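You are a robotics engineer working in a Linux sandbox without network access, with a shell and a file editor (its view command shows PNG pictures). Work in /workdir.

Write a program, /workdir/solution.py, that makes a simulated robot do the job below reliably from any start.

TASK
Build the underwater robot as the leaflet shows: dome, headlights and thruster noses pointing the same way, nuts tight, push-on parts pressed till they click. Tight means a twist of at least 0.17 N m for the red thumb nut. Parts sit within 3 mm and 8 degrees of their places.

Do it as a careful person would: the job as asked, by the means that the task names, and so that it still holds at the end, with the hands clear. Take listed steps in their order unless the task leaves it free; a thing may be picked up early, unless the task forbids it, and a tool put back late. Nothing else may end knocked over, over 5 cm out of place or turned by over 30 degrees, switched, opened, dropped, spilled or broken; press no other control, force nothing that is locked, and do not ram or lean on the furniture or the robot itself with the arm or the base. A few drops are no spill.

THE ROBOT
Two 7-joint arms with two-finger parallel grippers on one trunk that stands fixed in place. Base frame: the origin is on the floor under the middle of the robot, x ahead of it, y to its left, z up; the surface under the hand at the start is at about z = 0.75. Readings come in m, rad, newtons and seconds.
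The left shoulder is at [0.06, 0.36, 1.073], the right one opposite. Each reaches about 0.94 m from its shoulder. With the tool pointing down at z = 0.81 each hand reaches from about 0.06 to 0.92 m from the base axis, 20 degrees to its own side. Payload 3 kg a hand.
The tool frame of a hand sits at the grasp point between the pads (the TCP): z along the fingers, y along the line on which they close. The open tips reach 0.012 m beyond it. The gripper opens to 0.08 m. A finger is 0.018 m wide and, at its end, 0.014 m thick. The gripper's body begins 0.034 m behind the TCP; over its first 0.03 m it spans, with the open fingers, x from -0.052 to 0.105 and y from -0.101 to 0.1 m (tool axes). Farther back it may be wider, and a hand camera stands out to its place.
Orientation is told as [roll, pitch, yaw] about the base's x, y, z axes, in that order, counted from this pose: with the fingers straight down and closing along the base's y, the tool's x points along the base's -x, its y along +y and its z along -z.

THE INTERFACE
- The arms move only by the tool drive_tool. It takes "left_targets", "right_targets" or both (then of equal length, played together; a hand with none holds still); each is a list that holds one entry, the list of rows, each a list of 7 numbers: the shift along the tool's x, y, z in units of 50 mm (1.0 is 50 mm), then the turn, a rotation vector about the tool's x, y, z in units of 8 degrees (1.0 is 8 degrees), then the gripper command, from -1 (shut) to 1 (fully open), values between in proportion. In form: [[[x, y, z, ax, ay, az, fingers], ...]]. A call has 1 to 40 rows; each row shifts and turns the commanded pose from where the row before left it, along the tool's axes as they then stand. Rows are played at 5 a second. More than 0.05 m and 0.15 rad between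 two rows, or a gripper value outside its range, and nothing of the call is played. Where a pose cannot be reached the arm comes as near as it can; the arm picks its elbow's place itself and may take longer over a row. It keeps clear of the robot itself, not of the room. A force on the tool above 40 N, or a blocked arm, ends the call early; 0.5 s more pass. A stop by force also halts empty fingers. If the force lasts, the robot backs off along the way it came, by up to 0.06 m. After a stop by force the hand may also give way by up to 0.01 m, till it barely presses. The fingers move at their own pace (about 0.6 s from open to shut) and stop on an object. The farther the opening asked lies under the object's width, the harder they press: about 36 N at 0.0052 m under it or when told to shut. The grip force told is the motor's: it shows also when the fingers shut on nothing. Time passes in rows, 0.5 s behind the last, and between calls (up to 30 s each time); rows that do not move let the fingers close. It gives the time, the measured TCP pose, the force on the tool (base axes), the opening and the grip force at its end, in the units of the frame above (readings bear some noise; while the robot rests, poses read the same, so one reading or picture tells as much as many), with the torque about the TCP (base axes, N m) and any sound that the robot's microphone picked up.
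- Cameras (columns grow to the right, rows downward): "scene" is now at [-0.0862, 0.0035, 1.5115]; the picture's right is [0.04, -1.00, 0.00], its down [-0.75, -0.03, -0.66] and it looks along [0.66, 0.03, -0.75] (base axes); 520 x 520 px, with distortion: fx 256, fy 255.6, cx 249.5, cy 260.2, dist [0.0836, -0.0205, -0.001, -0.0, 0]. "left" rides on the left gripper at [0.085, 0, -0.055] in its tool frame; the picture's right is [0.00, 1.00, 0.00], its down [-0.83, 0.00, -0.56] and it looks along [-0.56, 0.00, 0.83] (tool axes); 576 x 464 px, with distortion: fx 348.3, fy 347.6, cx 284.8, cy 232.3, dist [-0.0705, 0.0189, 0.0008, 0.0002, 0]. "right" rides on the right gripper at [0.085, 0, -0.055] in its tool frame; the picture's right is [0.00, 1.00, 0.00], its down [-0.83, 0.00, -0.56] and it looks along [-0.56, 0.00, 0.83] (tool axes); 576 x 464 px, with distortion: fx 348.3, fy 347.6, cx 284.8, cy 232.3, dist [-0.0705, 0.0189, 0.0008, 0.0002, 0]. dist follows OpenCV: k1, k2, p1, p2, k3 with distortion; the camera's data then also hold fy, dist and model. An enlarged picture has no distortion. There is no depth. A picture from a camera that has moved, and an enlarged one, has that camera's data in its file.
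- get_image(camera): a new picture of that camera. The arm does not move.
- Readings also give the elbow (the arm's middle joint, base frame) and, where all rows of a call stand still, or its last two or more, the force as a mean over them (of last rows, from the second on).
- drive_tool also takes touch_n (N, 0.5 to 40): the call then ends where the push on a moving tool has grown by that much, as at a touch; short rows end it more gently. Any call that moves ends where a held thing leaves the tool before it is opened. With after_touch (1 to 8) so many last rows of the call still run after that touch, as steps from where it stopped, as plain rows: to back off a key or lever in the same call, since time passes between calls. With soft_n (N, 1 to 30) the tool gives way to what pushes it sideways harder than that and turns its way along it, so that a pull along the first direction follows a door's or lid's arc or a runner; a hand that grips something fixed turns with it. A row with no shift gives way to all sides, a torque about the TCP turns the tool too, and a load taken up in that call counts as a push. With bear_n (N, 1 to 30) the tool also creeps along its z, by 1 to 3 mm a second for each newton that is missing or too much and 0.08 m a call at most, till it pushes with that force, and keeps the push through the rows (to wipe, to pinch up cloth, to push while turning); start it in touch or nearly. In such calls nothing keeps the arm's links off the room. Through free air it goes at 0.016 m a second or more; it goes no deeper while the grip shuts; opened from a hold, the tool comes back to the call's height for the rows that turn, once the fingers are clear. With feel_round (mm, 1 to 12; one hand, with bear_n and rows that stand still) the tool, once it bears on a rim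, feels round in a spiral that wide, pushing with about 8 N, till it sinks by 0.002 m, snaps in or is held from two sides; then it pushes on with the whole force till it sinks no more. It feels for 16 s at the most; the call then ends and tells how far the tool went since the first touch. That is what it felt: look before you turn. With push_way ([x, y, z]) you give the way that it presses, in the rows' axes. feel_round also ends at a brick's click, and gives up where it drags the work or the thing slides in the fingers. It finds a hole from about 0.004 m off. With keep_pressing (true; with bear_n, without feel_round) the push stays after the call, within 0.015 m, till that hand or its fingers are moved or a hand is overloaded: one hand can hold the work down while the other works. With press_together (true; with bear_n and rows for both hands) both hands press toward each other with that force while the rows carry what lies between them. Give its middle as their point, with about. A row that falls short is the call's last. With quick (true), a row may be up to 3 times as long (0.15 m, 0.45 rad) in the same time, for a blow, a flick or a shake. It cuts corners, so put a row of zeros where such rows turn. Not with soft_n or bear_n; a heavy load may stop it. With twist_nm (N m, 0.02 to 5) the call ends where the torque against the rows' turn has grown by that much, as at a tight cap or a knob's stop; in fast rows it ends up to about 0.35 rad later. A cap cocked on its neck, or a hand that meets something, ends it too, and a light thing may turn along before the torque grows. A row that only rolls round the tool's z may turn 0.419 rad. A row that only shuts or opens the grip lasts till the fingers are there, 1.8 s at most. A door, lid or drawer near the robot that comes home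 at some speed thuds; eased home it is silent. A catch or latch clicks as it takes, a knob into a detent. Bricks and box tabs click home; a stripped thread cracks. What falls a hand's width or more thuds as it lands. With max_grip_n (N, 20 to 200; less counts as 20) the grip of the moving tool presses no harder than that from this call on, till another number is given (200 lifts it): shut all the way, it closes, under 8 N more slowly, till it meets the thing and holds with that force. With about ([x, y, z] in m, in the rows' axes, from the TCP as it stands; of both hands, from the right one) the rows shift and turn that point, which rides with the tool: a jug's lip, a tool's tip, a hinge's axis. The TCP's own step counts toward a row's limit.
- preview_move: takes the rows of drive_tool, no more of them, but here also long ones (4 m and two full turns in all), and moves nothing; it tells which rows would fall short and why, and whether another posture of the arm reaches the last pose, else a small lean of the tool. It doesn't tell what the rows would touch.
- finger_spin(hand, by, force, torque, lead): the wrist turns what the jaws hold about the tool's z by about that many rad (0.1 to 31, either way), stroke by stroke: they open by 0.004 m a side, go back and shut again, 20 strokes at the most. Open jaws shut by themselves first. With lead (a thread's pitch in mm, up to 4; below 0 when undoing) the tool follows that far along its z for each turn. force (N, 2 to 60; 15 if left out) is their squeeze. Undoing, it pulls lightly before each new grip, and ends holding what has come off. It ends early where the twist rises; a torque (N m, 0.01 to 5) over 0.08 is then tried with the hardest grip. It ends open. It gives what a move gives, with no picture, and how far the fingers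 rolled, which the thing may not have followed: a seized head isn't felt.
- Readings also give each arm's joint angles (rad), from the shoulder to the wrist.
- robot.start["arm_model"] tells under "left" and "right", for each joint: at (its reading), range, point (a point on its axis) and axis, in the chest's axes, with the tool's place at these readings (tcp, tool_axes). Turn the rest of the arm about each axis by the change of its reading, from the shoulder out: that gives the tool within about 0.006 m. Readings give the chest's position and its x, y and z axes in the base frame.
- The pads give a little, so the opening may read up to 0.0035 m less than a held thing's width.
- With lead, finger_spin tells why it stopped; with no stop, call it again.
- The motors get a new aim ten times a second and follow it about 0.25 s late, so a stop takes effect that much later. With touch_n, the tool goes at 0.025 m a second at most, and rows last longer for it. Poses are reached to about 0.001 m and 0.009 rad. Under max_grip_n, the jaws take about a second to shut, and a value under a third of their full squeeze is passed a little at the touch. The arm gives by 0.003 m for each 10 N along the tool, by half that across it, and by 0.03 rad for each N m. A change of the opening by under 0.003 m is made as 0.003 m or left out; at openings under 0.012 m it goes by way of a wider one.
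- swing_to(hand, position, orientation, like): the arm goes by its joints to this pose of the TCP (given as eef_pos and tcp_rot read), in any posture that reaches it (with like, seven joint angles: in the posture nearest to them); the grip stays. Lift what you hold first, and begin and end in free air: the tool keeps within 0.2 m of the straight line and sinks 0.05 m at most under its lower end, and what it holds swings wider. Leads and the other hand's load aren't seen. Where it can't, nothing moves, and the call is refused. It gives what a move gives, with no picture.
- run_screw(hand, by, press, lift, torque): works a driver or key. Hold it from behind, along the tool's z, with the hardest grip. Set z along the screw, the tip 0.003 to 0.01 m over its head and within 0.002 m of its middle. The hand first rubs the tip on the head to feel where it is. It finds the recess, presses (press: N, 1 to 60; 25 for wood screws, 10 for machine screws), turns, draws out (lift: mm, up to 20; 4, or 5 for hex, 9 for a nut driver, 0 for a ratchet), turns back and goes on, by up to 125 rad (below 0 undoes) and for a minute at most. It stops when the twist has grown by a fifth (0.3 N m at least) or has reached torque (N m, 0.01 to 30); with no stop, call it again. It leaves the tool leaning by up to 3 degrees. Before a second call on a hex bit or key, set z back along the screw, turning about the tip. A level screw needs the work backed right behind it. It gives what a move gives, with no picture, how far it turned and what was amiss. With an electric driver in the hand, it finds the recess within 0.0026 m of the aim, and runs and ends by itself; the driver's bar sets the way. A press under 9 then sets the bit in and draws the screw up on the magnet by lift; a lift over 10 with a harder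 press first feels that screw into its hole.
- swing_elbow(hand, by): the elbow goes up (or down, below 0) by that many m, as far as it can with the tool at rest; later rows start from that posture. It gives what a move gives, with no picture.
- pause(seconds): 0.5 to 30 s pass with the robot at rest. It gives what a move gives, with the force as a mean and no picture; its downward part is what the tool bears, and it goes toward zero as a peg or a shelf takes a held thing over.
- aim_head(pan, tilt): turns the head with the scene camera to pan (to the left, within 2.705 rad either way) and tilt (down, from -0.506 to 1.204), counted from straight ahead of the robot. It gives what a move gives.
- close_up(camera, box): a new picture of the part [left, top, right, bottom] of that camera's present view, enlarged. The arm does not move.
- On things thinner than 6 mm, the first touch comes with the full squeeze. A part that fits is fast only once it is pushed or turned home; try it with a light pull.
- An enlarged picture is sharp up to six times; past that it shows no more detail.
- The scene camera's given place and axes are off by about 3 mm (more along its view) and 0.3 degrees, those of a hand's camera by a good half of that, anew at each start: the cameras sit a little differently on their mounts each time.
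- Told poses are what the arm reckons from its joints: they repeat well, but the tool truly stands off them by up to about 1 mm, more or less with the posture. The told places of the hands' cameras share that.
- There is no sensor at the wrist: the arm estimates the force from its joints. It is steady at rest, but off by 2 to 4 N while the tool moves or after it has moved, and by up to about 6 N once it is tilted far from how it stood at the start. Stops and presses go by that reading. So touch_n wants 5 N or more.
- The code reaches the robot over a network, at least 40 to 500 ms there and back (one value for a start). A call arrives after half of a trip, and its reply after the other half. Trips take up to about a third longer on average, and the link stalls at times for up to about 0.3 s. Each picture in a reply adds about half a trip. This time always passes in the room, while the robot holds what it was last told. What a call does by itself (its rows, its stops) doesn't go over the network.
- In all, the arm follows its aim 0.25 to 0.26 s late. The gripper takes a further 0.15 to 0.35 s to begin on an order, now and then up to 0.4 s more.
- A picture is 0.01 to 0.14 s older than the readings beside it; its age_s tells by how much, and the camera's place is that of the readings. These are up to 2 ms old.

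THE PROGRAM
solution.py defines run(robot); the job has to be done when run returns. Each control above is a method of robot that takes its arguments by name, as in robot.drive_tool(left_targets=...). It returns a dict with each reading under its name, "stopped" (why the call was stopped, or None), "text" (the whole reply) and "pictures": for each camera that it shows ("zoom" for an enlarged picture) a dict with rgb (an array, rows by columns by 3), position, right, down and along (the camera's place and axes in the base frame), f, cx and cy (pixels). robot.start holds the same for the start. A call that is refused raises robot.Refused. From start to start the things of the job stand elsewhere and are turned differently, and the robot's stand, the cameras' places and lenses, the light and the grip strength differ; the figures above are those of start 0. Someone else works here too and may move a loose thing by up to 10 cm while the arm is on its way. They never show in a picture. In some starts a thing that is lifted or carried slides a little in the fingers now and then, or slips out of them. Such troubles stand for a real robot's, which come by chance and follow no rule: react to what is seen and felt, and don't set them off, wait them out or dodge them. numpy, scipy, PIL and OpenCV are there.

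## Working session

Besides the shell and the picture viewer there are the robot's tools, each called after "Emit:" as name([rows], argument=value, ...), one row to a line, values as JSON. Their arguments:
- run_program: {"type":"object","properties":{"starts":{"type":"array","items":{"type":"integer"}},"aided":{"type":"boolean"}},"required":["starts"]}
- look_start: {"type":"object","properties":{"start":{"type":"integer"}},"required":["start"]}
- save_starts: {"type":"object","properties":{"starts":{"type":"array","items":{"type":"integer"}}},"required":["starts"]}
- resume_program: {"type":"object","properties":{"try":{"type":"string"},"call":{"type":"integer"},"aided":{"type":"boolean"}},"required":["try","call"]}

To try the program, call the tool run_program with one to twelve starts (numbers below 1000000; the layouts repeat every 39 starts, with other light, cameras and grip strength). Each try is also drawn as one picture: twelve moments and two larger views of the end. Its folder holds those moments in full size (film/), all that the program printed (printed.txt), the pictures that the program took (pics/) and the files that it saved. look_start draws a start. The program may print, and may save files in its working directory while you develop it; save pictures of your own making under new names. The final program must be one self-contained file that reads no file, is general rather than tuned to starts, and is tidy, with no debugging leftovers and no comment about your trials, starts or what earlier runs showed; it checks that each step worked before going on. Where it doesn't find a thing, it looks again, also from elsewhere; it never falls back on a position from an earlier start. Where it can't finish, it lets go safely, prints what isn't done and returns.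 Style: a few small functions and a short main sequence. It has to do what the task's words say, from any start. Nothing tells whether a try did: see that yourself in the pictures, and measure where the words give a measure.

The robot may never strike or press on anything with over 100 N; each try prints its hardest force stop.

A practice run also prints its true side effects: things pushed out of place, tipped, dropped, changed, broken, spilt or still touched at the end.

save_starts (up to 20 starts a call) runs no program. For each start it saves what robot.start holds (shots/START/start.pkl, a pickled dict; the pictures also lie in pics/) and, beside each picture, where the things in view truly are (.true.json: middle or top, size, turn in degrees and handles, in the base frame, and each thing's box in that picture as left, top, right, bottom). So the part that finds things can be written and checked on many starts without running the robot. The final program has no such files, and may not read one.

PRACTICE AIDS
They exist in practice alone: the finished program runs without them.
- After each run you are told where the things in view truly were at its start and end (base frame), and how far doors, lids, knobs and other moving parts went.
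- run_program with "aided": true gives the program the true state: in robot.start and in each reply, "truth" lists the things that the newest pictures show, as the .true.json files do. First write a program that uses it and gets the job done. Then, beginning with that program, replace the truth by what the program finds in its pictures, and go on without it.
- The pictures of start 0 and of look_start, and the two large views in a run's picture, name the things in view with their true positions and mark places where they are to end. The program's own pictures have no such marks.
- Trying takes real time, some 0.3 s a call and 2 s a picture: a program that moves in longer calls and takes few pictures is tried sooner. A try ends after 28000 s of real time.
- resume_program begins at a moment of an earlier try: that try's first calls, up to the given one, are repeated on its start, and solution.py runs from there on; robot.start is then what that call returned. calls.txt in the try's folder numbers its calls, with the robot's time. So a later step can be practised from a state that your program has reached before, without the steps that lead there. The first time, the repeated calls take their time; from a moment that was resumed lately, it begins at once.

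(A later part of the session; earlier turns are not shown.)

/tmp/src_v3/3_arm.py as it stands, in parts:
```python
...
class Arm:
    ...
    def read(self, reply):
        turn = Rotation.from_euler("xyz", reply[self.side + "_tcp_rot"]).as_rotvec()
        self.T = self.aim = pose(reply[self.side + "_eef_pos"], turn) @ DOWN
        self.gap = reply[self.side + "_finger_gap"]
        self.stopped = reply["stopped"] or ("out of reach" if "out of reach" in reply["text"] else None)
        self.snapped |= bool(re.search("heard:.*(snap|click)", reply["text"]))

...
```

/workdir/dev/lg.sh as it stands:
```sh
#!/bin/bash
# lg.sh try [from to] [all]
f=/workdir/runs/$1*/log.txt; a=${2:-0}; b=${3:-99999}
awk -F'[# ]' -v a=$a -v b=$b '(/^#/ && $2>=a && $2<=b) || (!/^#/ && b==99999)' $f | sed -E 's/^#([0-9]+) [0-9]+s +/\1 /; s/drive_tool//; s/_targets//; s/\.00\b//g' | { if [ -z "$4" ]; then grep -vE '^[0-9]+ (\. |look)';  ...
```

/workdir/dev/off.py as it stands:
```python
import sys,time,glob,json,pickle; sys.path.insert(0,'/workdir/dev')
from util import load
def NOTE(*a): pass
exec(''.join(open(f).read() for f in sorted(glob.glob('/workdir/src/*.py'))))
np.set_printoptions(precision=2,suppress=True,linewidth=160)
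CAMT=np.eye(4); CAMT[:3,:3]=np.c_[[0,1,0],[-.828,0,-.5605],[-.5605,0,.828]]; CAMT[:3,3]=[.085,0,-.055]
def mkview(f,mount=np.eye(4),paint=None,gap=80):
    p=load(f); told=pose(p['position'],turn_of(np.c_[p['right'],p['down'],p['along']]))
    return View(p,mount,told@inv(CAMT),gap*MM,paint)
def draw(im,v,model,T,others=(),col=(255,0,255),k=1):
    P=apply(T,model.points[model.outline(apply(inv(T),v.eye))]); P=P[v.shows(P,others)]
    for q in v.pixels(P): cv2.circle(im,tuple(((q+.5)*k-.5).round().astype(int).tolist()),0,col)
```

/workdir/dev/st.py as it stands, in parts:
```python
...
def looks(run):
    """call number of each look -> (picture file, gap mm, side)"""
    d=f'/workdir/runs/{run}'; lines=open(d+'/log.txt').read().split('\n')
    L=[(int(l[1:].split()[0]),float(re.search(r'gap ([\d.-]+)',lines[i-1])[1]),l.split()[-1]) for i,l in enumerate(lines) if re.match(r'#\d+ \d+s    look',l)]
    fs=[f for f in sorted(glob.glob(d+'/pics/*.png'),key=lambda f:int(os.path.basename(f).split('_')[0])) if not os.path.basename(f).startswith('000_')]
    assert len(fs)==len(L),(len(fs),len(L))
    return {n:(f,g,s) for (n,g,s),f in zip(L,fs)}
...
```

Emit:
run_program(starts=[4,14,15,40,41,42,45,46])

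```text
start 4: the program ran to its end; ended at 1815 s after 733 calls; force stops 0; side effects: none; picture: runs/022_start4/film.png
truly, at the start (base frame, m): vehicle frame middle [0.778, 0.056, 0.794], turned -91.0 degrees; pressure hull middle [0.857, -0.168, 0.779], turned -94.0 degrees; vehicle deck middle [0.833, 0.362, 0.767], turned -90.0 degrees; ballast weight middle [0.878, -0.007, 0.764], turned -122.0 degrees; ballast weight middle [0.775, -0.094, 0.764], turned -71.0 degrees; battery pack middle [0.904, -0.292, 0.768], turned -79.0 degrees; thruster middle [0.594, -0.018, 0.774], turned -125.0 degrees; headlight middle [0.814, -0.279, 0.769], turned -80.0 degrees; red thumb nut middle [0.613, -0.089, 0.757], turned -115.0 degrees; propeller middle [0.753, -0.223, 0.759], turned -109.0 degrees; propeller guard middle [0.668, 0.159, 0.764], turned -98.0 degrees; float middle [0.635, 0.234, 0.766], turned -110.0 degrees; float middle [0.712, 0.244, 0.766], turned -103.0 degrees; thruster middle [0.777, -0.169, 0.774], turned -80.0 degrees; headlight middle [0.759, -0.285, 0.769], turned -113.0 degrees; red thumb nut middle [0.704, -0.179, 0.757], turned -104.0 degrees
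truly, at the end (base frame, m): vehicle frame middle [0.62, 0.056, 0.794], turned -90.0 degrees; vehicle deck middle [0.622, 0.055, 0.843], turned -90.0 degrees; ballast weight middle [0.576, 0.034, 0.778], turned -109.0 degrees; headlight middle [0.576, -0.021, 0.783], turned -90.0 degrees; red thumb nut middle [0.57, 0.084, 0.838], turned -130.0 degrees; propeller middle [0.667, 0.031, 0.844], turned -93.0 degrees; propeller guard middle [0.667, 0.033, 0.845], turned -149.0 degrees; float middle [0.666, -0.025, 0.847], turned -90.0 degrees; float middle [0.577, 0.135, 0.847], turned 0.0 degrees; thruster middle [0.575, 0.129, 0.789], turned -89.0 degrees; headlight middle [0.666, -0.021, 0.783], turned -90.0 degrees; red thumb nut middle [0.67, 0.085, 0.838], turned -112.0 degrees; propeller middle [0.577, 0.03, 0.844], turned -91.0 degrees; propeller guard middle [0.577, 0.033, 0.845], turned -149.0 degrees; float middle [0.665, 0.135, 0.847], turned 0.0 degrees; float middle [0.578, -0.025, 0.847], turned -180.0 degrees

start 14: the program ran to its end; ended at 1752 s after 672 calls; force stops 0; side effects: none; picture: runs/022_start14/film.png
truly, at the start (base frame, m): vehicle frame middle [0.803, 0.09, 0.794], turned -85.0 degrees; pressure hull middle [0.917, -0.12, 0.779], turned -89.0 degrees; vehicle deck middle [0.848, 0.346, 0.767], turned -78.0 degrees; ballast weight middle [0.668, -0.008, 0.764], turned -80.0 degrees; ballast weight middle [0.787, -0.073, 0.764], turned -105.0 degrees; battery pack middle [0.805, -0.289, 0.768], turned -75.0 degrees; thruster middle [0.591, -0.02, 0.774], turned -112.0 degrees; headlight middle [0.705, -0.225, 0.769], turned -118.0 degrees; red thumb nut middle [0.764, -0.156, 0.757], turned -73.0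 degrees; propeller middle [0.694, -0.166, 0.759], turned -74.0 degrees; propeller guard middle [0.674, 0.166, 0.764], turned -59.0 degrees; float middle [0.656, 0.251, 0.766], turned -85.0 degrees; float middle [0.577, 0.248, 0.766], turned -89.0 degrees; thruster middle [0.59, -0.152, 0.774], turned -61.0 degrees; headlight middle [0.781, -0.348, 0.769], turned -127.0 degrees; red thumb nut middle [0.695, -0.106, 0.757], turned -105.0 degrees
truly, at the end (base frame, m): vehicle frame middle [0.619, 0.057, 0.794], turned -87.0 degrees; vehicle deck middle [0.62, 0.057, 0.843], turned -86.0 degrees; ballast weight middle [0.576, 0.033, 0.778], turned -59.0 degrees; thruster middle [0.57, 0.127, 0.789], turned -87.0 degrees; headlight middle [0.579, -0.023, 0.783], turned -86.0 degrees; red thumb nut middle [0.667, 0.088, 0.838], turned -150.0 degrees; propeller middle [0.667, 0.036, 0.844], turned -85.0 degrees; propeller guard middle [0.577, 0.032, 0.845], turned -145.0 degrees; float middle [0.657, 0.14, 0.847], turned 4.0 degrees; float middle [0.57, 0.133, 0.847], turned 5.0 degrees; headlight middle [0.669, -0.018, 0.783], turned -86.0 degrees; red thumb nut middle [0.568, 0.082, 0.838], turned -136.0 degrees; propeller middle [0.577, 0.029, 0.844], turned -89.0 degrees; propeller guard middle [0.666, 0.038, 0.845], turned -85.0 degrees; float middle [0.582, -0.026, 0.847], turned -85.0 degrees; float middle [0.67, -0.019, 0.847], turned -86.0 degrees

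start 15: the program ran to its end; ended at 3333 s after 1054 calls; force stops 0; side effects: none; picture: runs/022_start15/film.png
truly, at the start (base frame, m): vehicle frame middle [0.783, 0.063, 0.794], turned -85.0 degrees; pressure hull middle [0.866, -0.171, 0.779], turned -84.0 degrees; vehicle deck middle [0.867, 0.381, 0.767], turned -120.0 degrees; ballast weight middle [0.783, -0.083, 0.764], turned -80.0 degrees; ballast weight middle [0.801, -0.171, 0.764], turned -87.0 degrees; battery pack middle [0.833, -0.319, 0.768], turned -98.0 degrees; thruster middle [0.725, -0.094, 0.774], turned -106.0 degrees; headlight middle [0.731, -0.246, 0.769], turned -91.0 degrees; red thumb nut middle [0.588, 0.012, 0.757], turned -111.0 degrees; propeller middle [0.639, -0.226, 0.759], turned -102.0 degrees; propeller guard middle [0.663, 0.183, 0.764], turned -90.0 degrees; float middle [0.624, 0.252, 0.766], turned -76.0 degrees; float middle [0.696, 0.312, 0.766], turned -76.0 degrees; thruster middle [0.703, -0.169, 0.774], turned -84.0 degrees; headlight middle [0.788, -0.274, 0.769], turned -86.0 degrees; red thumb nut middle [0.614, -0.163, 0.757], turned -85.0 degrees
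truly, at the end (base frame, m): vehicle frame middle [0.674, -0.013, 0.794], turned -95.0 degrees; pressure hull middle [0.672, -0.039, 0.792], turned -95.0 degrees; vehicle deck middle [0.675, -0.014, 0.843], turned -95.0 degrees; ballast weight middle [0.628, -0.032, 0.778], turned -2.0 degrees; thruster middle [0.635, 0.063, 0.789], turned -96.0 degrees; headlight middle [0.623, -0.086, 0.783], turned -96.0 degrees; red thumb nut middle [0.726, 0.011, 0.838], turned 135.0 degrees; propeller middle [0.639, -0.226, 0.759], turned -102.0 degrees; propeller guard middle [0.663, 0.183, 0.764], turned -90.0 degrees; float middle [0.624, 0.252, 0.766], turned -76.0 degrees; float middle [0.696, 0.312, 0.766], turned -76.0 degrees; headlight middle [0.712, -0.094, 0.783], turned -95.0 degrees; red thumb nut middle [0.727, 0.009, 0.853], turned 103.0 degrees; propeller middle [0.608, -0.278, 0.759], turned -104.0 degrees; propeller guard middle [0.7, 0.238, 0.764], turned -91.0 degrees; float middle [0.592, 0.386, 0.766], turned -120.0 degrees
Giving up: the thumb nut did not get to its seat. Not fitted: thumb nut, thumb nut, propeller, propeller, beacon, propeller guard, propeller guard, float, float, float, float

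start 40: the program ran to its end; ended at 1164 s after 431 calls; force stops 7, the hardest at 65 N; side effects: none; picture: runs/022_start40/film.png
truly, at the start (base frame, m): vehicle frame middle [0.783, 0.077, 0.794], turned -89.0 degrees; pressure hull middle [0.911, -0.199, 0.779], turned -66.0 degrees; vehicle deck middle [0.816, 0.356, 0.767], turned -94.0 degrees; ballast weight middle [0.776, -0.068, 0.764], turned -103.0 degrees; ballast weight middle [0.795, -0.14, 0.764], turned -96.0 degrees; battery pack middle [0.796, -0.293, 0.768], turned -107.0 degrees; thruster middle [0.666, 0.005, 0.774], turned -127.0 degrees; headlight middle [0.714, -0.222, 0.769], turned -125.0 degrees; red thumb nut middle [0.658, -0.082, 0.757], turned -75.0 degrees; propeller middle [0.704, -0.15, 0.759], turned -81.0 degrees; propeller guard middle [0.616, 0.165, 0.764], turned -110.0 degrees; float middle [0.684, 0.243, 0.766], turned -88.0 degrees; float middle [0.598, 0.293, 0.766], turned -105.0 degrees; thruster middle [0.6, -0.138, 0.774], turned -85.0 degrees; headlight middle [0.599, -0.228, 0.769], turned -90.0 degrees; red thumb nut middle [0.718, -0.073, 0.757], turned -116.0 degrees
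truly, at the end (base frame, m): vehicle frame middle [0.725, 0.055, 0.794], turned -98.0 degrees; pressure hull middle [0.72, 0.029, 0.792], turned -98.0 degrees; vehicle deck middle [0.723, 0.055, 0.843], turned -99.0 degrees; ballast weight middle [0.766, 0.026, 0.778], turned -40.0 degrees; ballast weight middle [0.676, 0.04, 0.778], turned -166.0 degrees; thruster middle [0.78, 0.121, 0.789], turned -98.0 degrees; headlight middle [0.758, -0.028, 0.783], turned -99.0 degrees; red thumb nut middle [0.654, -0.107, 0.757], turned -75.0 degrees; propeller middle [0.704, -0.15, 0.759], turned -81.0 degrees; propeller guard middle [0.687, 0.405, 0.764], turned -110.0 degrees; float middle [0.684, 0.243, 0.766], turned -88.0 degrees; float middle [0.598, 0.293, 0.766], turned -105.0 degrees; thruster middle [0.691, 0.133, 0.789], turned -99.0 degrees; headlight middle [0.669, -0.015, 0.783], turned -98.0 degrees; red thumb nut middle [0.778, 0.076, 0.839], turned -54.0 degrees; propeller middle [0.646, -0.239, 0.759], turned -112.0 degrees
Giving up: the left arm was stopped on its way: stopped in row 9 (left hand): the force on the tool passed its limit at 57 N (the readings are from after the stop); the commanded pose is now the measured one. Not fitted: thumb nut, thumb nut, propeller, propeller, beacon, propeller guard, propeller guard, float, float, float, float

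start 41: the program ran to its end; ended at 1294 s after 450 calls; force stops 8, the hardest at 68 N; side effects: none; picture: runs/022_start41/film.png
truly, at the start (base frame, m): vehicle frame middle [0.752, 0.096, 0.794], turned -91.0 degrees; pressure hull middle [0.889, -0.068, 0.779], turned -69.0 degrees; vehicle deck middle [0.838, 0.392, 0.767], turned -107.0 degrees; ballast weight middle [0.719, -0.054, 0.764], turned -76.0 degrees; ballast weight middle [0.772, -0.169, 0.764], turned -96.0 degrees; battery pack middle [0.791, -0.326, 0.768], turned -106.0 degrees; thruster middle [0.776, -0.109, 0.774], turned -115.0 degrees; headlight middle [0.72, -0.174, 0.769], turned -70.0 degrees; red thumb nut middle [0.634, -0.088, 0.757], turned -97.0 degrees; propeller middle [0.665, -0.221, 0.759], turned -83.0 degrees; propeller guard middle [0.609, 0.184, 0.764], turned -96.0 degrees; float middle [0.641, 0.256, 0.766], turned -92.0 degrees; float middle [0.669, 0.335, 0.766], turned -77.0 degrees; thruster middle [0.831, -0.193, 0.774], turned -97.0 degrees; headlight middle [0.587, -0.287, 0.769], turned -83.0 degrees; red thumb nut middle [0.659, -0.15, 0.757], turned -93.0 degrees
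truly, at the end (base frame, m): vehicle frame middle [0.741, 0.092, 0.794], turned -93.0 degrees; pressure hull middle [0.739, 0.065, 0.792], turned -93.0 degrees; vehicle deck middle [0.74, 0.091, 0.843], turned -93.0 degrees; ballast weight middle [0.784, 0.067, 0.778], turned -5.0 degrees; ballast weight middle [0.694, 0.072, 0.778], turned -69.0 degrees; thruster middle [0.7, 0.166, 0.789], turned -93.0 degrees; headlight middle [0.692, 0.017, 0.783], turned -92.0 degrees; red thumb nut middle [0.793, 0.117, 0.84], turned -57.0 degrees; propeller middle [0.665, -0.221, 0.759], turned -83.0 degrees; propeller guard middle [0.714, 0.271, 0.764], turned -96.0 degrees; float middle [0.641, 0.256, 0.766], turned -92.0 degrees; float middle [0.669, 0.335, 0.766], turned -77.0 degrees; thruster middle [0.79, 0.162, 0.789], turned -93.0 degrees; headlight middle [0.782, 0.013, 0.783], turned -93.0 degrees; red thumb nut middle [0.659, -0.15, 0.757], turned -93.0 degrees; propeller middle [0.595, -0.233, 0.759], turned -94.0 degrees
Giving up: the left arm was stopped on its way: stopped in row 9 (left hand): the force on the tool passed its limit at 40 N (the readings are from after the stop); the commanded pose is now the measured one. Not fitted: thumb nut, thumb nut, propeller, propeller, beacon, propeller guard, propeller guard, float, float, float, float

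start 42: the program ran to its end; ended at 1303 s after 545 calls; force stops 0; side effects: none; picture: runs/022_start42/film.png
truly, at the start (base frame, m): vehicle frame middle [0.797, 0.072, 0.794], turned -96.0 degrees; pressure hull middle [0.87, -0.196, 0.779], turned -70.0 degrees; vehicle deck middle [0.913, 0.335, 0.767], turned -90.0 degrees; ballast weight middle [0.764, -0.098, 0.764], turned -86.0 degrees; ballast weight middle [0.771, -0.165, 0.764], turned -105.0 degrees; battery pack middle [0.822, -0.341, 0.768], turned -84.0 degrees; thruster middle [0.71, -0.1, 0.774], turned -116.0 degrees; headlight middle [0.744, -0.26, 0.769], turned -104.0 degrees; red thumb nut middle [0.625, -0.092, 0.757], turned -79.0 degrees; propeller middle [0.67, -0.223, 0.759], turned -82.0 degrees; propeller guard middle [0.669, 0.173, 0.764], turned -112.0 degrees; float middle [0.788, 0.264, 0.766], turned -52.0 degrees; float middle [0.778, 0.371, 0.766], turned -61.0 degrees; thruster middle [0.713, -0.165, 0.774], turned -104.0 degrees; headlight middle [0.745, -0.311, 0.769], turned -123.0 degrees; red thumb nut middle [0.609, -0.138, 0.757], turned -80.0 degrees
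truly, at the end (base frame, m): vehicle frame middle [0.64, 0.039, 0.794], turned -90.0 degrees; pressure hull middle [0.64, 0.012, 0.792], turned -90.0 degrees; vehicle deck middle [0.641, 0.038, 0.843], turned -90.0 degrees; ballast weight middle [0.595, 0.017, 0.778], turned 164.0 degrees; headlight middle [0.594, -0.038, 0.783], turned -91.0 degrees; red thumb nut middle [0.69, 0.067, 0.838], turned -105.0 degrees; propeller middle [0.686, 0.013, 0.844], turned -91.0 degrees; propeller guard middle [0.596, 0.016, 0.845], turned 150.0 degrees; float middle [0.597, 0.118, 0.847], turned -90.0 degrees; float middle [0.685, 0.118, 0.847], turned -90.0 degrees; thruster middle [0.595, 0.111, 0.789], turned -91.0 degrees; headlight middle [0.684, -0.039, 0.783], turned -90.0 degrees; red thumb nut middle [0.59, 0.067, 0.838], turned -63.0 degrees; propeller middle [0.596, 0.013, 0.844], turned -91.0 degrees; propeller guard middle [0.686, 0.016, 0.845], turned -90.0 degrees; float middle [0.597, -0.042, 0.847], turned -180.0 degrees

start 45: the program ran to its end; ended at 2384 s after 894 calls; force stops 1, the hardest at 40 N; side effects: none; picture: runs/022_start45/film.png
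truly, at the start (base frame, m): vehicle frame middle [0.818, 0.095, 0.794], turned -93.0 degrees; pressure hull middle [0.85, -0.176, 0.779], turned -85.0 degrees; vehicle deck middle [0.841, 0.385, 0.767], turned -84.0 degrees; ballast weight middle [0.716, -0.011, 0.764], turned -77.0 degrees; ballast weight middle [0.778, -0.071, 0.764], turned -62.0 degrees; battery pack middle [0.82, -0.331, 0.768], turned -117.0 degrees; thruster middle [0.72, -0.063, 0.774], turned -110.0 degrees; headlight middle [0.733, -0.24, 0.769], turned -116.0 degrees; red thumb nut middle [0.666, -0.098, 0.757], turned -94.0 degrees; propeller middle [0.672, -0.186, 0.759], turned -110.0 degrees; propeller guard middle [0.625, 0.161, 0.764], turned -86.0 degrees; float middle [0.639, 0.23, 0.766], turned -87.0 degrees; float middle [0.627, 0.329, 0.766], turned -59.0 degrees; thruster middle [0.736, -0.156, 0.774], turned -68.0 degrees; headlight middle [0.716, -0.33, 0.769], turned -85.0 degrees; red thumb nut middle [0.619, -0.156, 0.757], turned -109.0 degrees
truly, at the end (base frame, m): vehicle frame middle [0.64, 0.039, 0.794], turned -92.0 degrees; pressure hull middle [0.64, 0.013, 0.792], turned -92.0 degrees; vehicle deck middle [0.641, 0.038, 0.843], turned -92.0 degrees; ballast weight middle [0.595, 0.018, 0.778], turned -54.0 degrees; thruster middle [0.598, 0.113, 0.788], turned -91.0 degrees; headlight middle [0.682, -0.04, 0.783], turned -92.0 degrees; red thumb nut middle [0.691, 0.065, 0.838], turned -103.0 degrees; propeller middle [0.685, 0.012, 0.844], turned -96.0 degrees; propeller guard middle [0.685, 0.014, 0.845], turned -92.0 degrees; float middle [0.6, 0.119, 0.847], turned -2.0 degrees; float middle [0.688, 0.116, 0.847], turned -93.0 degrees; headlight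 middle [0.592, -0.037, 0.783], turned -92.0 degrees; red thumb nut middle [0.591, 0.069, 0.838], turned -83.0 degrees; propeller middle [0.595, 0.015, 0.844], turned -91.0 degrees; propeller guard middle [0.595, 0.018, 0.845], turned -148.0 degrees; float middle [0.682, -0.043, 0.847], turned -92.0 degrees

start 46: the program ran to its end; ended at 5684 s after 1938 calls; force stops 0; side effects: none; picture: runs/022_start46/film.png
truly, at the start (base frame, m): vehicle frame middle [0.824, 0.085, 0.794], turned -96.0 degrees; pressure hull middle [0.85, -0.154, 0.779], turned -82.0 degrees; vehicle deck middle [0.829, 0.368, 0.767], turned -93.0 degrees; ballast weight middle [0.712, -0.04, 0.764], turned -86.0 degrees; ballast weight middle [0.771, -0.103, 0.764], turned -70.0 degrees; battery pack middle [0.803, -0.285, 0.768], turned -115.0 degrees; thruster middle [0.656, -0.027, 0.774], turned -102.0 degrees; headlight middle [0.582, -0.133, 0.769], turned -99.0 degrees; red thumb nut middle [0.592, -0.015, 0.757], turned -118.0 degrees; propeller middle [0.594, -0.204, 0.759], turned -73.0 degrees; propeller guard middle [0.695, 0.171, 0.764], turned -86.0 degrees; float middle [0.653, 0.247, 0.766], turned -83.0 degrees; float middle [0.665, 0.328, 0.766], turned -114.0 degrees; thruster middle [0.764, -0.156, 0.774], turned -70.0 degrees; headlight middle [0.699, -0.345, 0.769], turned -86.0 degrees; red thumb nut middle [0.768, -0.217, 0.757], turned -120.0 degrees
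truly, at the end (base frame, m): vehicle frame middle [0.635, 0.039, 0.794], turned -92.0 degrees; pressure hull middle [0.635, 0.012, 0.792], turned -92.0 degrees; vehicle deck middle [0.636, 0.038, 0.843], turned -92.0 degrees; ballast weight middle [0.59, 0.018, 0.778], turned -91.0 degrees; headlight middle [0.588, -0.037, 0.783], turned -92.0 degrees; red thumb nut middle [0.586, 0.068, 0.838], turned 110.0 degrees; propeller middle [0.591, 0.014, 0.844], turned -92.0 degrees; propeller guard middle [0.681, 0.015, 0.845], turned -92.0 degrees; float middle [0.678, -0.043, 0.847], turned -92.0 degrees; float middle [0.594, 0.119, 0.847], turned -2.0 degrees; thruster middle [0.592, 0.113, 0.789], turned -92.0 degrees; headlight middle [0.678, -0.04, 0.783], turned -92.0 degrees; red thumb nut middle [0.686, 0.065, 0.838], turned 84.0 degrees; propeller middle [0.68, 0.012, 0.844], turned -94.0 degrees; propeller guard middle [0.591, 0.017, 0.845], turned -153.0 degrees; float middle [0.682, 0.117, 0.847], turned -92.0 degrees
```

```bash
cd /workdir; for s in 4 14 15 40 41 42 45 46; do echo == $s; dev/lg.sh 022_start$s/ | grep -E "TROUBLE" | cut -c1-100 | uniq -f1 -c | head -24; done 2>&1 | sed 's/^ *//'; ls runs | grep 022
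```

```text
== 4
awk: fatal: cannot open file `/workdir/runs/022_start4/*/log.txt' for reading: No such file or directory
== 14
awk: fatal: cannot open file `/workdir/runs/022_start14/*/log.txt' for reading: No such file or directory
== 15
awk: fatal: cannot open file `/workdir/runs/022_start15/*/log.txt' for reading: No such file or directory
== 40
awk: fatal: cannot open file `/workdir/runs/022_start40/*/log.txt' for reading: No such file or directory
== 41
awk: fatal: cannot open file `/workdir/runs/022_start41/*/log.txt' for reading: No such file or directory
== 42
awk: fatal: cannot open file `/workdir/runs/022_start42/*/log.txt' for reading: No such file or directory
== 45
awk: fatal: cannot open file `/workdir/runs/022_start45/*/log.txt' for reading: No such file or directory
== 46
awk: fatal: cannot open file `/workdir/runs/022_start46/*/log.txt' for reading: No such file or directory
022_start14
022_start15
022_start4
022_start40
022_start41
022_start42
022_start45
022_start46
```

```bash
cd /workdir; sed -i 's#f=/workdir/runs/$1\*/log.txt#f=/workdir/runs/$1/log.txt#' dev/lg.sh; for s in 4 14 15 40 41 42 45 46; do echo == $s; dev/lg.sh 022_start$s | grep -E "TROUBLE" | cut -c1-100 | uniq -f1 -c | head -24; done 2>&1 | sed 's/^ *//'
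```

```text
== 4
1 175 TROUBLE a thumb nut is not where it was
1 397 TROUBLE the thruster does not click in
== 14
1 121 TROUBLE the left arm was stopped on its way: stopped in row 10 (left hand): the held thing left 
1 174 TROUBLE the left arm was stopped on its way: stopped in row 4 (left hand): the held thing left t
1 217 TROUBLE the ballast weight does not go into its seat
== 15
1 178 TROUBLE a headlight is not where it was
6 223 TROUBLE the right arm was stopped on its way: out of reach
2 420 TROUBLE the frame is not where it was
1 576 TROUBLE a thumb nut does not get tight
1 705 TROUBLE the left arm was stopped on its way: out of reach
6 858 TROUBLE the thumb nut did not get to its seat
== 40
1 353 TROUBLE a thumb nut does not get tight
1 380 TROUBLE a thumb nut is not where it was
1 413 TROUBLE the left arm was stopped on its way: stopped in row 15 (left hand): the force on the too
6 415 TROUBLE the left arm was stopped on its way: stopped in row 9 (left hand): the force on the tool
== 41
1 56 TROUBLE a propeller guard is not where it was
1 307 TROUBLE the frame is not where it was
1 399 TROUBLE a thumb nut does not get tight
1 430 TROUBLE the left arm was stopped on its way: stopped in row 15 (left hand): the force on the too
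7 432 TROUBLE the left arm was stopped on its way: stopped in row 9 (left hand): the force on the tool
== 42
== 45
1 92 TROUBLE the right arm was stopped on its way: stopped in row 7 (right hand): the held thing left 
1 214 TROUBLE a ballast weight is not where it was
1 246 TROUBLE the right arm was stopped on its way: stopped in row 6 (right hand): the held thing left
1 362 TROUBLE the frame is not where it was
1 438 TROUBLE the thruster does not click in
2 514 TROUBLE the frame is not where it was
== 46
1 77 TROUBLE the right arm was stopped on its way: stopped in row 7 (right hand): the held thing left 
1 255 TROUBLE the right arm was stopped on its way: stopped in row 4 (right hand): the held thing left
1 520 TROUBLE the right arm was stopped on its way: stopped in row 10 (right hand): the held thing lef
1 1154 TROUBLE the right arm was stopped on its way: out of reach
1 1604 TROUBLE the right arm was stopped on its way: stopped in row 10 (right hand): the held thing le
```

```bash
cd /workdir; W=260 dev/lg.sh 022_start40 318 356 all | sed -E "s/ q \[[^]]*\]//; s/'hand': '(left|right)', //" | cut -c1-330
```

```text
318 .  {'left': 12, 'touch_n': 8} [618.70 58.60 854] [0.23 0.11 0.57] gap 69.70 F [-1.30 -0.20 2.70]  
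318 insert deck off [-0.33 0.04 -0.47]
319 .  {'left': 1} [618.60 58.60 853] [0.23 0.11 0.69] gap 74.90 F [-1 -0.50 2.20]  
320 .  {'left': 3} [618.70 58.70 873] [0.23 0.11 0.69] gap 74.90 F [-1.40 -0.50 0.70]  
321 .  {'left': 1} [618.70 58.40 902.10] [0.23 0.11 0.69] gap 74.90 F [-1.50 -1.60 -0.80]  
323 fit deck moved [-0.57 -0.04 -0.71] [-0 0 -0.01] share 0.86
323 fit deck moved [0.06 -0.01 0.04] [-0.19 0.06 0.03] share 0.85
323 verify deck [0.06 -0.01 0.04] [-0.19 0.06 0.03] 0.85
323 > install thumb nut[-28 50]
323 > take thumb nut@[612.14 -182.41 750]0 right cost 1.2 tilt 0 w 24 to [668.20 88.63 829.28] lean 0
324 .  {'left': 15} [430 451 1078.80] [-0.40 -0.23 0] gap 74.90 F [0.40 0.30 2.30]  
325 . swing_to {'position': [0.43, 0.45, 1.08], 'orientation': [0, 0, 0], 'like': [0.1, -0.3, 0.1, 2.4, 0, 1.0, 0.2]} [430.50 450.60 1080.40] [0.06 -0.11 0] gap 74.90 F [0.10 -0.10 2.30]  
326 .  {'right': 13} [612.10 -182.40 817.30] [0 0.06 59.82] gap 31.50 F [-2.50 0.40 2.40]  
328 seen thumb nut [612 -181.83 750] moved [-0.14 0.58 0] 0 score 0.88 0.88
329 .  {'right': 2} [612.50 -182.60 802.50] [0 -0.06 59.82] gap 31.50 F [-1.20 1.10 2.60]  
330 .  {'right': 1, 'touch_n': 8} [612.60 -182.70 767.30] [0.11 0.06 59.82] gap 31.50 F [-1.40 -0.60 2]  
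331 .  {'right': 1} [612.60 -182.70 767.20] [0 -0.06 59.82] gap 23.40 F [-1.50 -0.60 1.90]  
331 > insert thumb nut@[612 -181.83 750]0 deck@[618.48 60.13 825.28]-89.43
332 .  {'right': 23} [669.90 87.80 865.60] [0.11 0 60.22] gap 23.40 F [-3.10 0.50 1.50]  
334 fit deck moved [-2.79 1.39 0.75] [0 0 -1.76] share 0.57
334 fit thumb nut moved [0.88 -0.37 0.08] [0 0 -0.05] share 0.96
334 fit thumb nut moved [1.32 0.07 -0.03] [1.07 -0.62 -0.03] share 0.97
335 .  {'right': 3} [670.20 89.20 858.60] [0.23 0.11 58.90] gap 23.40 F [-0.30 1.20 1.70]  
337 .  {'right': 10, 'touch_n': 8} [670.90 89 854.20] [-0.23 -0.23 58.79] gap 23.20 F [1.10 0 1.30] STOP row 9 (right hand): the force on the tool changed by as much as was asked 
337 insert thumb nut off [0.88 -0.37 7.05]
338 . finger_spin {'by': 31, 'torque': 0.25, 'lead': 1.0} [670.20 87.20 851.40] [0 -0.40 -72.08] gap 37.20 F [-0.80 0.80 2.10]  fingers rolled: 17.977 | strokes: 7
338 spun 4.19 851.40
339 .  {'right': 1, 'touch_n': 10} [669.70 90.40 851.70] [0.11 0.06 -72.08] gap 37.20 F [-1.80 0.50 1.30]  
340 . finger_spin {'by': 31, 'torque': 0.25, 'lead': 1.0} [669.70 87.70 850.10] [0 -0.29 -72.77] gap 36.30 F [-1.60 -0.20 2]  fingers rolled: 15.708 | strokes: 6
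340 spun 1.69 850.10
341 .  {'right': 1, 'touch_n': 10} [669.90 90.10 849.30] [0.11 0.17 -72.77] gap 36.30 F [-0.90 -0.50 1.20]  
342 . finger_spin {'by': 31, 'torque': 0.25, 'lead': 1.0} [669.80 87.50 872.40] [0 0.11 108.17] gap 80 F [-2.60 -0.80 2.40] STOP n the tool changed by as much as was asked fingers rolled: 3.142 | stroke
342 spun 1.19 872.40
343 .  {'right': 1, 'touch_n': 10} [669.80 87.20 872.30] [0 0.11 108.06] gap 35.70 F [-2.90 -0.50 2] STOP row 1 (right hand): the force on the tool changed by as much as was asked 
344 . finger_spin {'by': 31, 'torque': 0.25, 'lead': 1.0} [669.80 87.30 872.50] [0 0.11 108.06] gap 0 F [-2.80 -0.50 2] STOP e shut, and hold nothing fingers rolled: 0.0 | strokes: 0
344 spun 1.19 872.50
345 .  {'right': 1, 'touch_n': 10} [670 89.70 848.90] [-0.11 0.11 108.06] gap 35.90 F [-1.70 1 1.80]  
346 . finger_spin {'by': 31, 'torque': 0.25, 'lead': 1.0} [670.20 90 848.90] [0 0.11 108.06] gap 0 F [-1.10 0.30 1.10] STOP e shut, and hold nothing fingers rolled: 0.0 | strokes: 0
346 spun 1.19 848.90
347 .  {'right': 1, 'touch_n': 10} [670.20 90 848.90] [0 0.11 108.06] gap 35.90 F [-1.10 0.40 1.20]  
348 . finger_spin {'by': 31, 'torque': 0.25, 'lead': 1.0} [670.70 90.10 847.80] [-0.11 -0.17 108.12] gap 0 F [-1.70 0.60 0.70] STOP e shut, and hold nothing fingers rolled: 0.0 | strokes: 0
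348 spun 1.19 847.80
349 .  {'right': 1, 'touch_n': 10} [669.60 89.80 849.30] [0 0.29 108.12] gap 35.90 F [-0.20 0 1.10]  
350 . finger_spin {'by': 31, 'torque': 0.25, 'lead': 1.0} [669.60 89.70 849.30] [0 0.29 108.12] gap 0 F [-0.40 0 1.20] STOP e shut, and hold nothing fingers rolled: 0.0 | strokes: 0
350 spun 1.19 849.30
351 .  {'right': 1, 'touch_n': 10} [670.80 89.80 848.40] [-0.11 -0.23 108.06] gap 35.90 F [-1.10 0.50 1.80]  
352 . finger_spin {'by': 31, 'torque': 0.25, 'lead': 1.0} [670.90 89.70 848.40] [-0.11 -0.23 108.06] gap 0 F [-1.10 0.40 1.70] STOP e shut, and hold nothing fingers rolled: 0.0 | strokes: 0
352 spun 1.19 848.40
353 .  {'right': 1, 'touch_n': 10} [670.10 89.50 849.30] [-0.11 -0.23 108.06] gap 35.90 F [-1 0 1]  
353 TROUBLE a thumb nut does not get tight
353 > overview
354 .  {'right': 19} [700.80 -9.70 1077] [0 34.09 -179.68] gap 80 F [-1.90 0.10 0.90]  
```

```bash
cd /workdir; grep -E "^#34[2-4] " runs/022_start40/log.txt | cut -c1-600; sed -n 338,347p runs/022_start40/calls.txt | cut -c1-200; W=260 dev/lg.sh 022_start41 370 400 all | sed -E "s/ q \[[^]]*\]//; s/'hand': '(left|right)', //; s/\{'by.*lead': 1.0\}//" | cut -c1-200 | head -32; ls runs/022_start40/film
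```

```text
#342 858s    . finger_spin {'hand': 'right', 'by': 31, 'torque': 0.25, 'lead': 1.0} [669.80 87.50 872.40] [0.00 0.11 108.17] gap 80.00 F [-2.60 -0.80 2.40] q [0.39 0.93 0.36 1.22 -0.34 1.06 -1.10] STOP n the tool changed by as much as was asked fingers rolled: 3.142 | strokes: 2
#342 858s spun 1.19 872.40
#343 859s    . drive_tool {'right_targets': 1, 'touch_n': 10} [669.80 87.20 872.30] [0.00 0.11 108.06] gap 35.70 F [-2.90 -0.50 2.00] q [0.39 0.93 0.36 1.22 -0.34 1.06 -1.10] STOP row 1 (right hand): the force on the tool changed by as much as was asked 
#344 863s    . finger_spin {'hand': 'right', 'by': 31, 'torque': 0.25, 'lead': 1.0} [669.80 87.30 872.50] [0.00 0.11 108.06] gap 0.00 F [-2.80 -0.50 2.00] q [0.39 0.93 0.36 1.22 -0.34 1.05 -1.10] STOP e shut, and hold nothing fingers rolled: 0.0 | strokes: 0
#344 863s spun 1.19 872.50
338 753.9 s finger_spin
339 754.8 s drive_tool
340 816.2 s finger_spin
341 817.0 s drive_tool
342 858.3 s finger_spin
343 859.4 s drive_tool
344 862.8 s finger_spin
345 864.4 s drive_tool
346 867.7 s finger_spin
347 869.1 s drive_tool
370 .  {'left': 15} [430.60 450.10 1081.20] [0.11 0.11 0.11] gap 74.80 F [0.20 -3.10 -1.30]  
371 . swing_to {'position': [0.43, 0.45, 1.08], 'orientation': [0, 0, 0], 'like': [0.1, -0.3, 0.1, 2.4, 0, 1.0, 0.2]} [429.50 449.90 1079.90] [0.11 0.23 0.11] gap 74.80 F [0.50 -2.50 -0.30]  
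372 .  {'right': 14} [595.30 -149.70 818] [0 0.06 59.70] gap 31.60 F [1.80 -2.30 0.20]  
374 seen thumb nut [593.35 -150.52 750] moved [-1.03 -1.15 0] -0 score 0.89 0.95
374 seen thumb nut [656.61 -150.04 750] moved [-1.46 -1.31 0] 0 score 0.88 0.97
375 .  {'right': 2} [593.20 -150.90 803.30] [-0.11 0 59.70] gap 31.60 F [1.90 -0.70 -0.60]  
376 .  {'right': 1, 'touch_n': 8} [593.40 -150.40 768.60] [-0.11 0.06 59.70] gap 31.60 F [1.30 -1.10 1.30]  
377 .  {'right': 1} [593.40 -150.40 768.90] [-0.11 0 60.22] gap 23.30 F [1.30 -0.90 1.30]  
377 > insert thumb nut@[593.35 -150.52 750]-0 deck@[640.31 39.05 825.87]-90.68
378 .  {'right': 21} [691 66.20 868.90] [0 0.11 59.70] gap 23.30 F [2.10 -1.60 -0.10]  
380 fit deck moved [-2.29 -0.70 0.88] [-0 0 -0.23] share 0.88
380 fit thumb nut moved [-1 0.65 0.02] [0 -0 -0.02] share 0.95
380 fit thumb nut moved [0.11 2.62 -1.37] [1.29 -0.74 -0] share 0.96
381 .  {'right': 2} [691.70 68.20 862.30] [0 0.11 59.19] gap 23.30 F [1.40 -2.10 0.10]  
383 .  {'right': 10, 'touch_n': 8} [691.70 68.30 855.60] [-0.11 0 59.07] gap 23.10 F [0.80 -1.80 0.60] STOP row 9 (right hand): the force on the tool changed by as much as was asked 
383 insert thumb nut off [0.58 0.30 5.98]
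384 . finger_spin  [691.30 67 852.80] [-0.17 -0.40 -71.39] gap 36.20 F [-1 -1.30 -0.10]  fingers rolled: 17.977 | strokes: 7
384 spun 3.12 852.80
385 .  {'right': 1, 'touch_n': 10} [689.40 68.60 850.80] [-0.11 0.11 -71.39] gap 36.20 F [-0.10 -1.10 -0.40]  
386 . finger_spin  [691 68 861] [0.23 -0.69 108] gap 79.70 F [1.90 2.80 -2.30] STOP n the tool changed by as much as was asked fingers rolled: 12.566 | strokes: 5
386 spun 1.12 861
387 .  {'right': 1, 'touch_n': 10} [689.60 66.50 850.30] [-0.17 0.40 108.52] gap 35.90 F [0.60 -0.60 0.40]  
388 . finger_spin  [689.70 66.40 850.30] [-0.17 0.40 108.52] gap 0 F [0.50 -0.60 0.30] STOP e shut, and hold nothing fingers rolled: 0.0 | strokes: 0
388 spun 1.12 850.30
389 .  {'right': 1, 'touch_n': 10} [690.70 68.60 849.20] [0.23 -0.17 108.52] gap 36 F [1.30 -0.60 -0.10]  
390 . finger_spin  [690.80 68.50 849.30] [0.23 -0.17 108.40] gap 0.50 F [1 -0.80 -0.20] STOP e shut, and hold nothing fingers rolled: 0.0 | strokes: 0
390 spun 1.12 849.30
391 .  {'right': 1, 'touch_n': 10} [689.60 68.30 849.30] [-0.29 -0.11 108.40] gap 36.60 F [1.40 -1.20 -0.30]  
392 . finger_spin  [689.60 68.30 849.30] [-0.29 -0.11 108.52] gap 0 F [1 -0.90 -0.40] STOP e shut, and hold nothing fingers rolled: 0.0 | strokes: 0
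392 spun 1.12 849.30
393 .  {'right': 1, 'touch_n': 10} [689.80 68.50 849.80] [0.11 0.17 108.40] gap 36 F [0.40 -0.80 -0.40]  
394 . finger_spin  [689.80 68.50 849.70] [0.11 0.17 108.40] gap 0 F [0.50 -0.70 -0.40] STOP e shut, and hold nothing fingers rolled: 0.0 | strokes: 0
00_0s.png
01_32s.png
02_99s.png
03_149s.png
04_191s.png
05_242s.png
06_337s.png
07_418s.png
08_519s.png
09_669s.png
10_1021s.png
11_1164s.png
```

View /workdir/runs/022_start40/film.png

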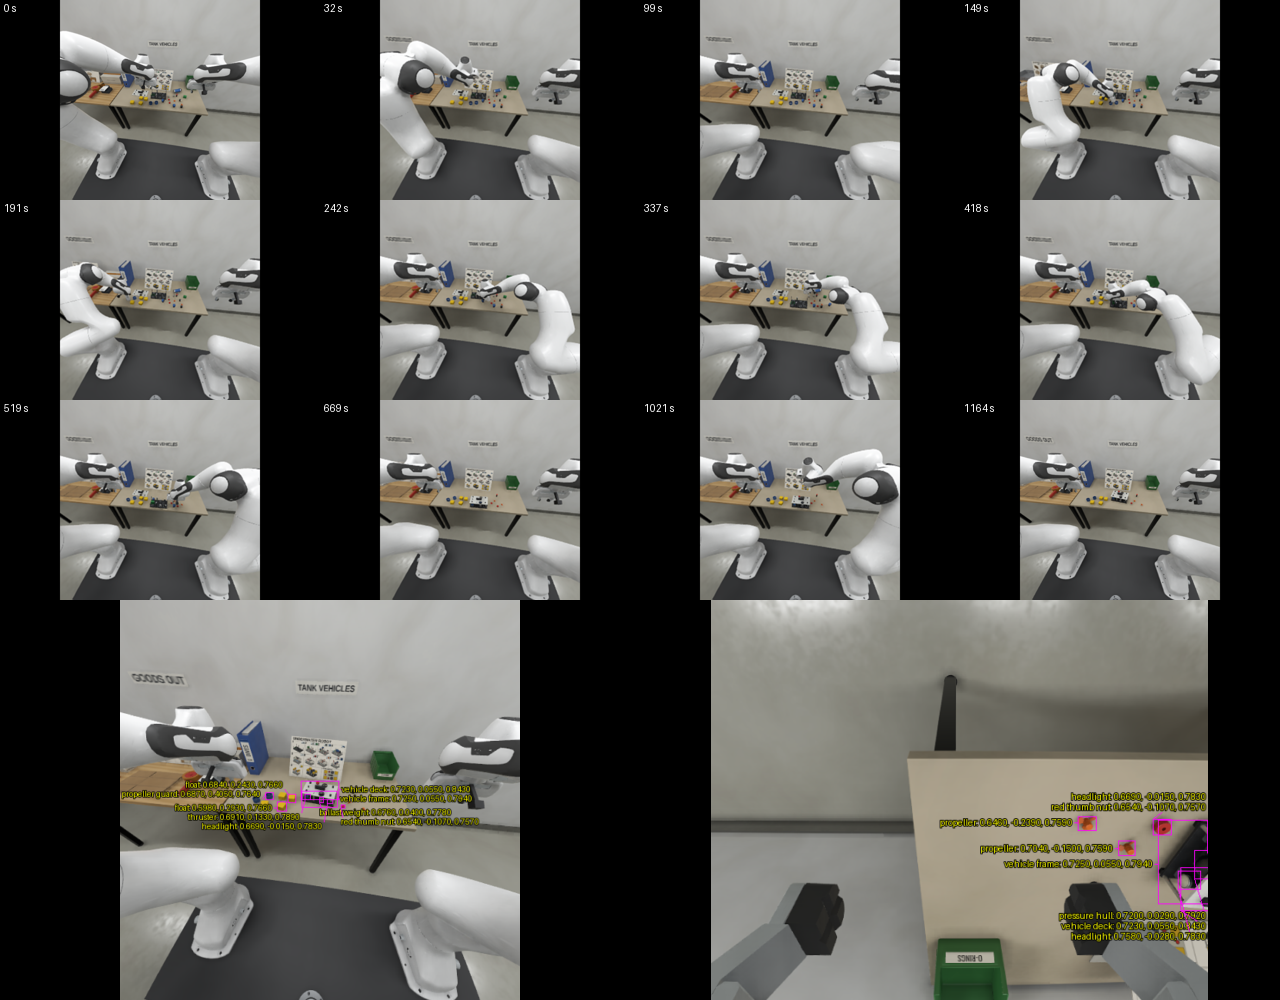

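```bash
cd /workdir; W=200 dev/lg.sh 022_start40 353 416 | grep -v mount | cut -c1-150 | head -40; cat > /tmp/t.py <<'EOF'
exec(open('dev/st.py').read())
L=looks('022_start40'); ns=[n for n in sorted(L) if n>=334][:6]; print(ns)
ims=[cv2.resize(cv2.imread(L[n][0]),None,fx=.75,fy=.75) for n in ns]
cv2.imwrite('/tmp/a.png',np.vstack([np.hstack(ims[:3]),np.hstack(ims[3:])]))
EOF
python3 /tmp/t.py
```

```text
353 TROUBLE a thumb nut does not get tight
353 > overview
367 seen propeller guard [688.33 405.71 750] moved [4.60 -2.15 -0] -0.22 score 0.81 0.92
367 seen propeller guard [642.81 480.58 750] moved [4.43 -1.81 -0] 0.20 score 0.80 0.90
367 seen propeller guard [688.16 405.74 750] moved [-0.17 0.04 0] 0.38 score 0.52 0.98
367 seen float [598.57 408.05 750] moved [3.11 -0.78 -0] -0.52 score 0.93 0.98
367 spot [675 65 862] 0.66
367 > look_round
377 spot [675 60 846] 0.60
377 identified thumb nut [672.84 61.04 825.88] lean 0.74 match 0.45 edges 0.80
377 > move_aside thumb nut@[672.84 61.04 825.88]154.84 lean 1
377 > take thumb nut@[672.84 61.04 825.88]154.84 lean 1 left cost 8.8 tilt 6 w 24 to [775 75 750] lean 0
380 seen thumb nut [671.71 59.92 825.88] moved [-1.13 -1.12 0] -0 score 0.19 0.64
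380 TROUBLE a thumb nut is not where it was
380 > overview
396 seen propeller guard [687.89 406.04 750] moved [-0.32 0.15 0] 0.17 score 0.55 0.96
396 spot [675 65 862] 0.61
396 > look_round
406 spot [675 60 846] 0.58
406 identified thumb nut [672.61 60.90 825.71] lean 1.87 match 0.40 edges 0.80
406 > move_aside thumb nut@[672.61 60.90 825.71]5.16 lean 2
406 > take thumb nut@[672.61 60.90 825.71]5.16 lean 2 left cost 8.8 tilt 6 w 24 to [775 75 750] lean 0
409 seen thumb nut [672.99 59.62 825.71] moved [0.38 -1.27 0] 0 score 0.22 0.72
412 > put_down thumb nut@[672.99 59.62 825.71]5.16 left cost 8.8 tilt 6 w 24 to [775 75 750] lean 0
413 TROUBLE the left arm was stopped on its way: stopped in row 15 (left hand): the force on the tool passed its limit at 44 N (the readings are from 
414 > put_down thumb nut@[781.96 75.20 840.24]5.65 left cost 0.5 tilt 6 w 23 to [775 75 750] lean 0
415 TROUBLE the left arm was stopped on its way: stopped in row 9 (left hand): the force on the tool passed its limit at 52 N (the readings are from a
416 > put_down thumb nut@[778.60 75.64 836.68]5.74 left cost 0.5 tilt 6 w 23 to [775 75 750] lean 0
[334, 356, 359, 364, 367, 371]
```

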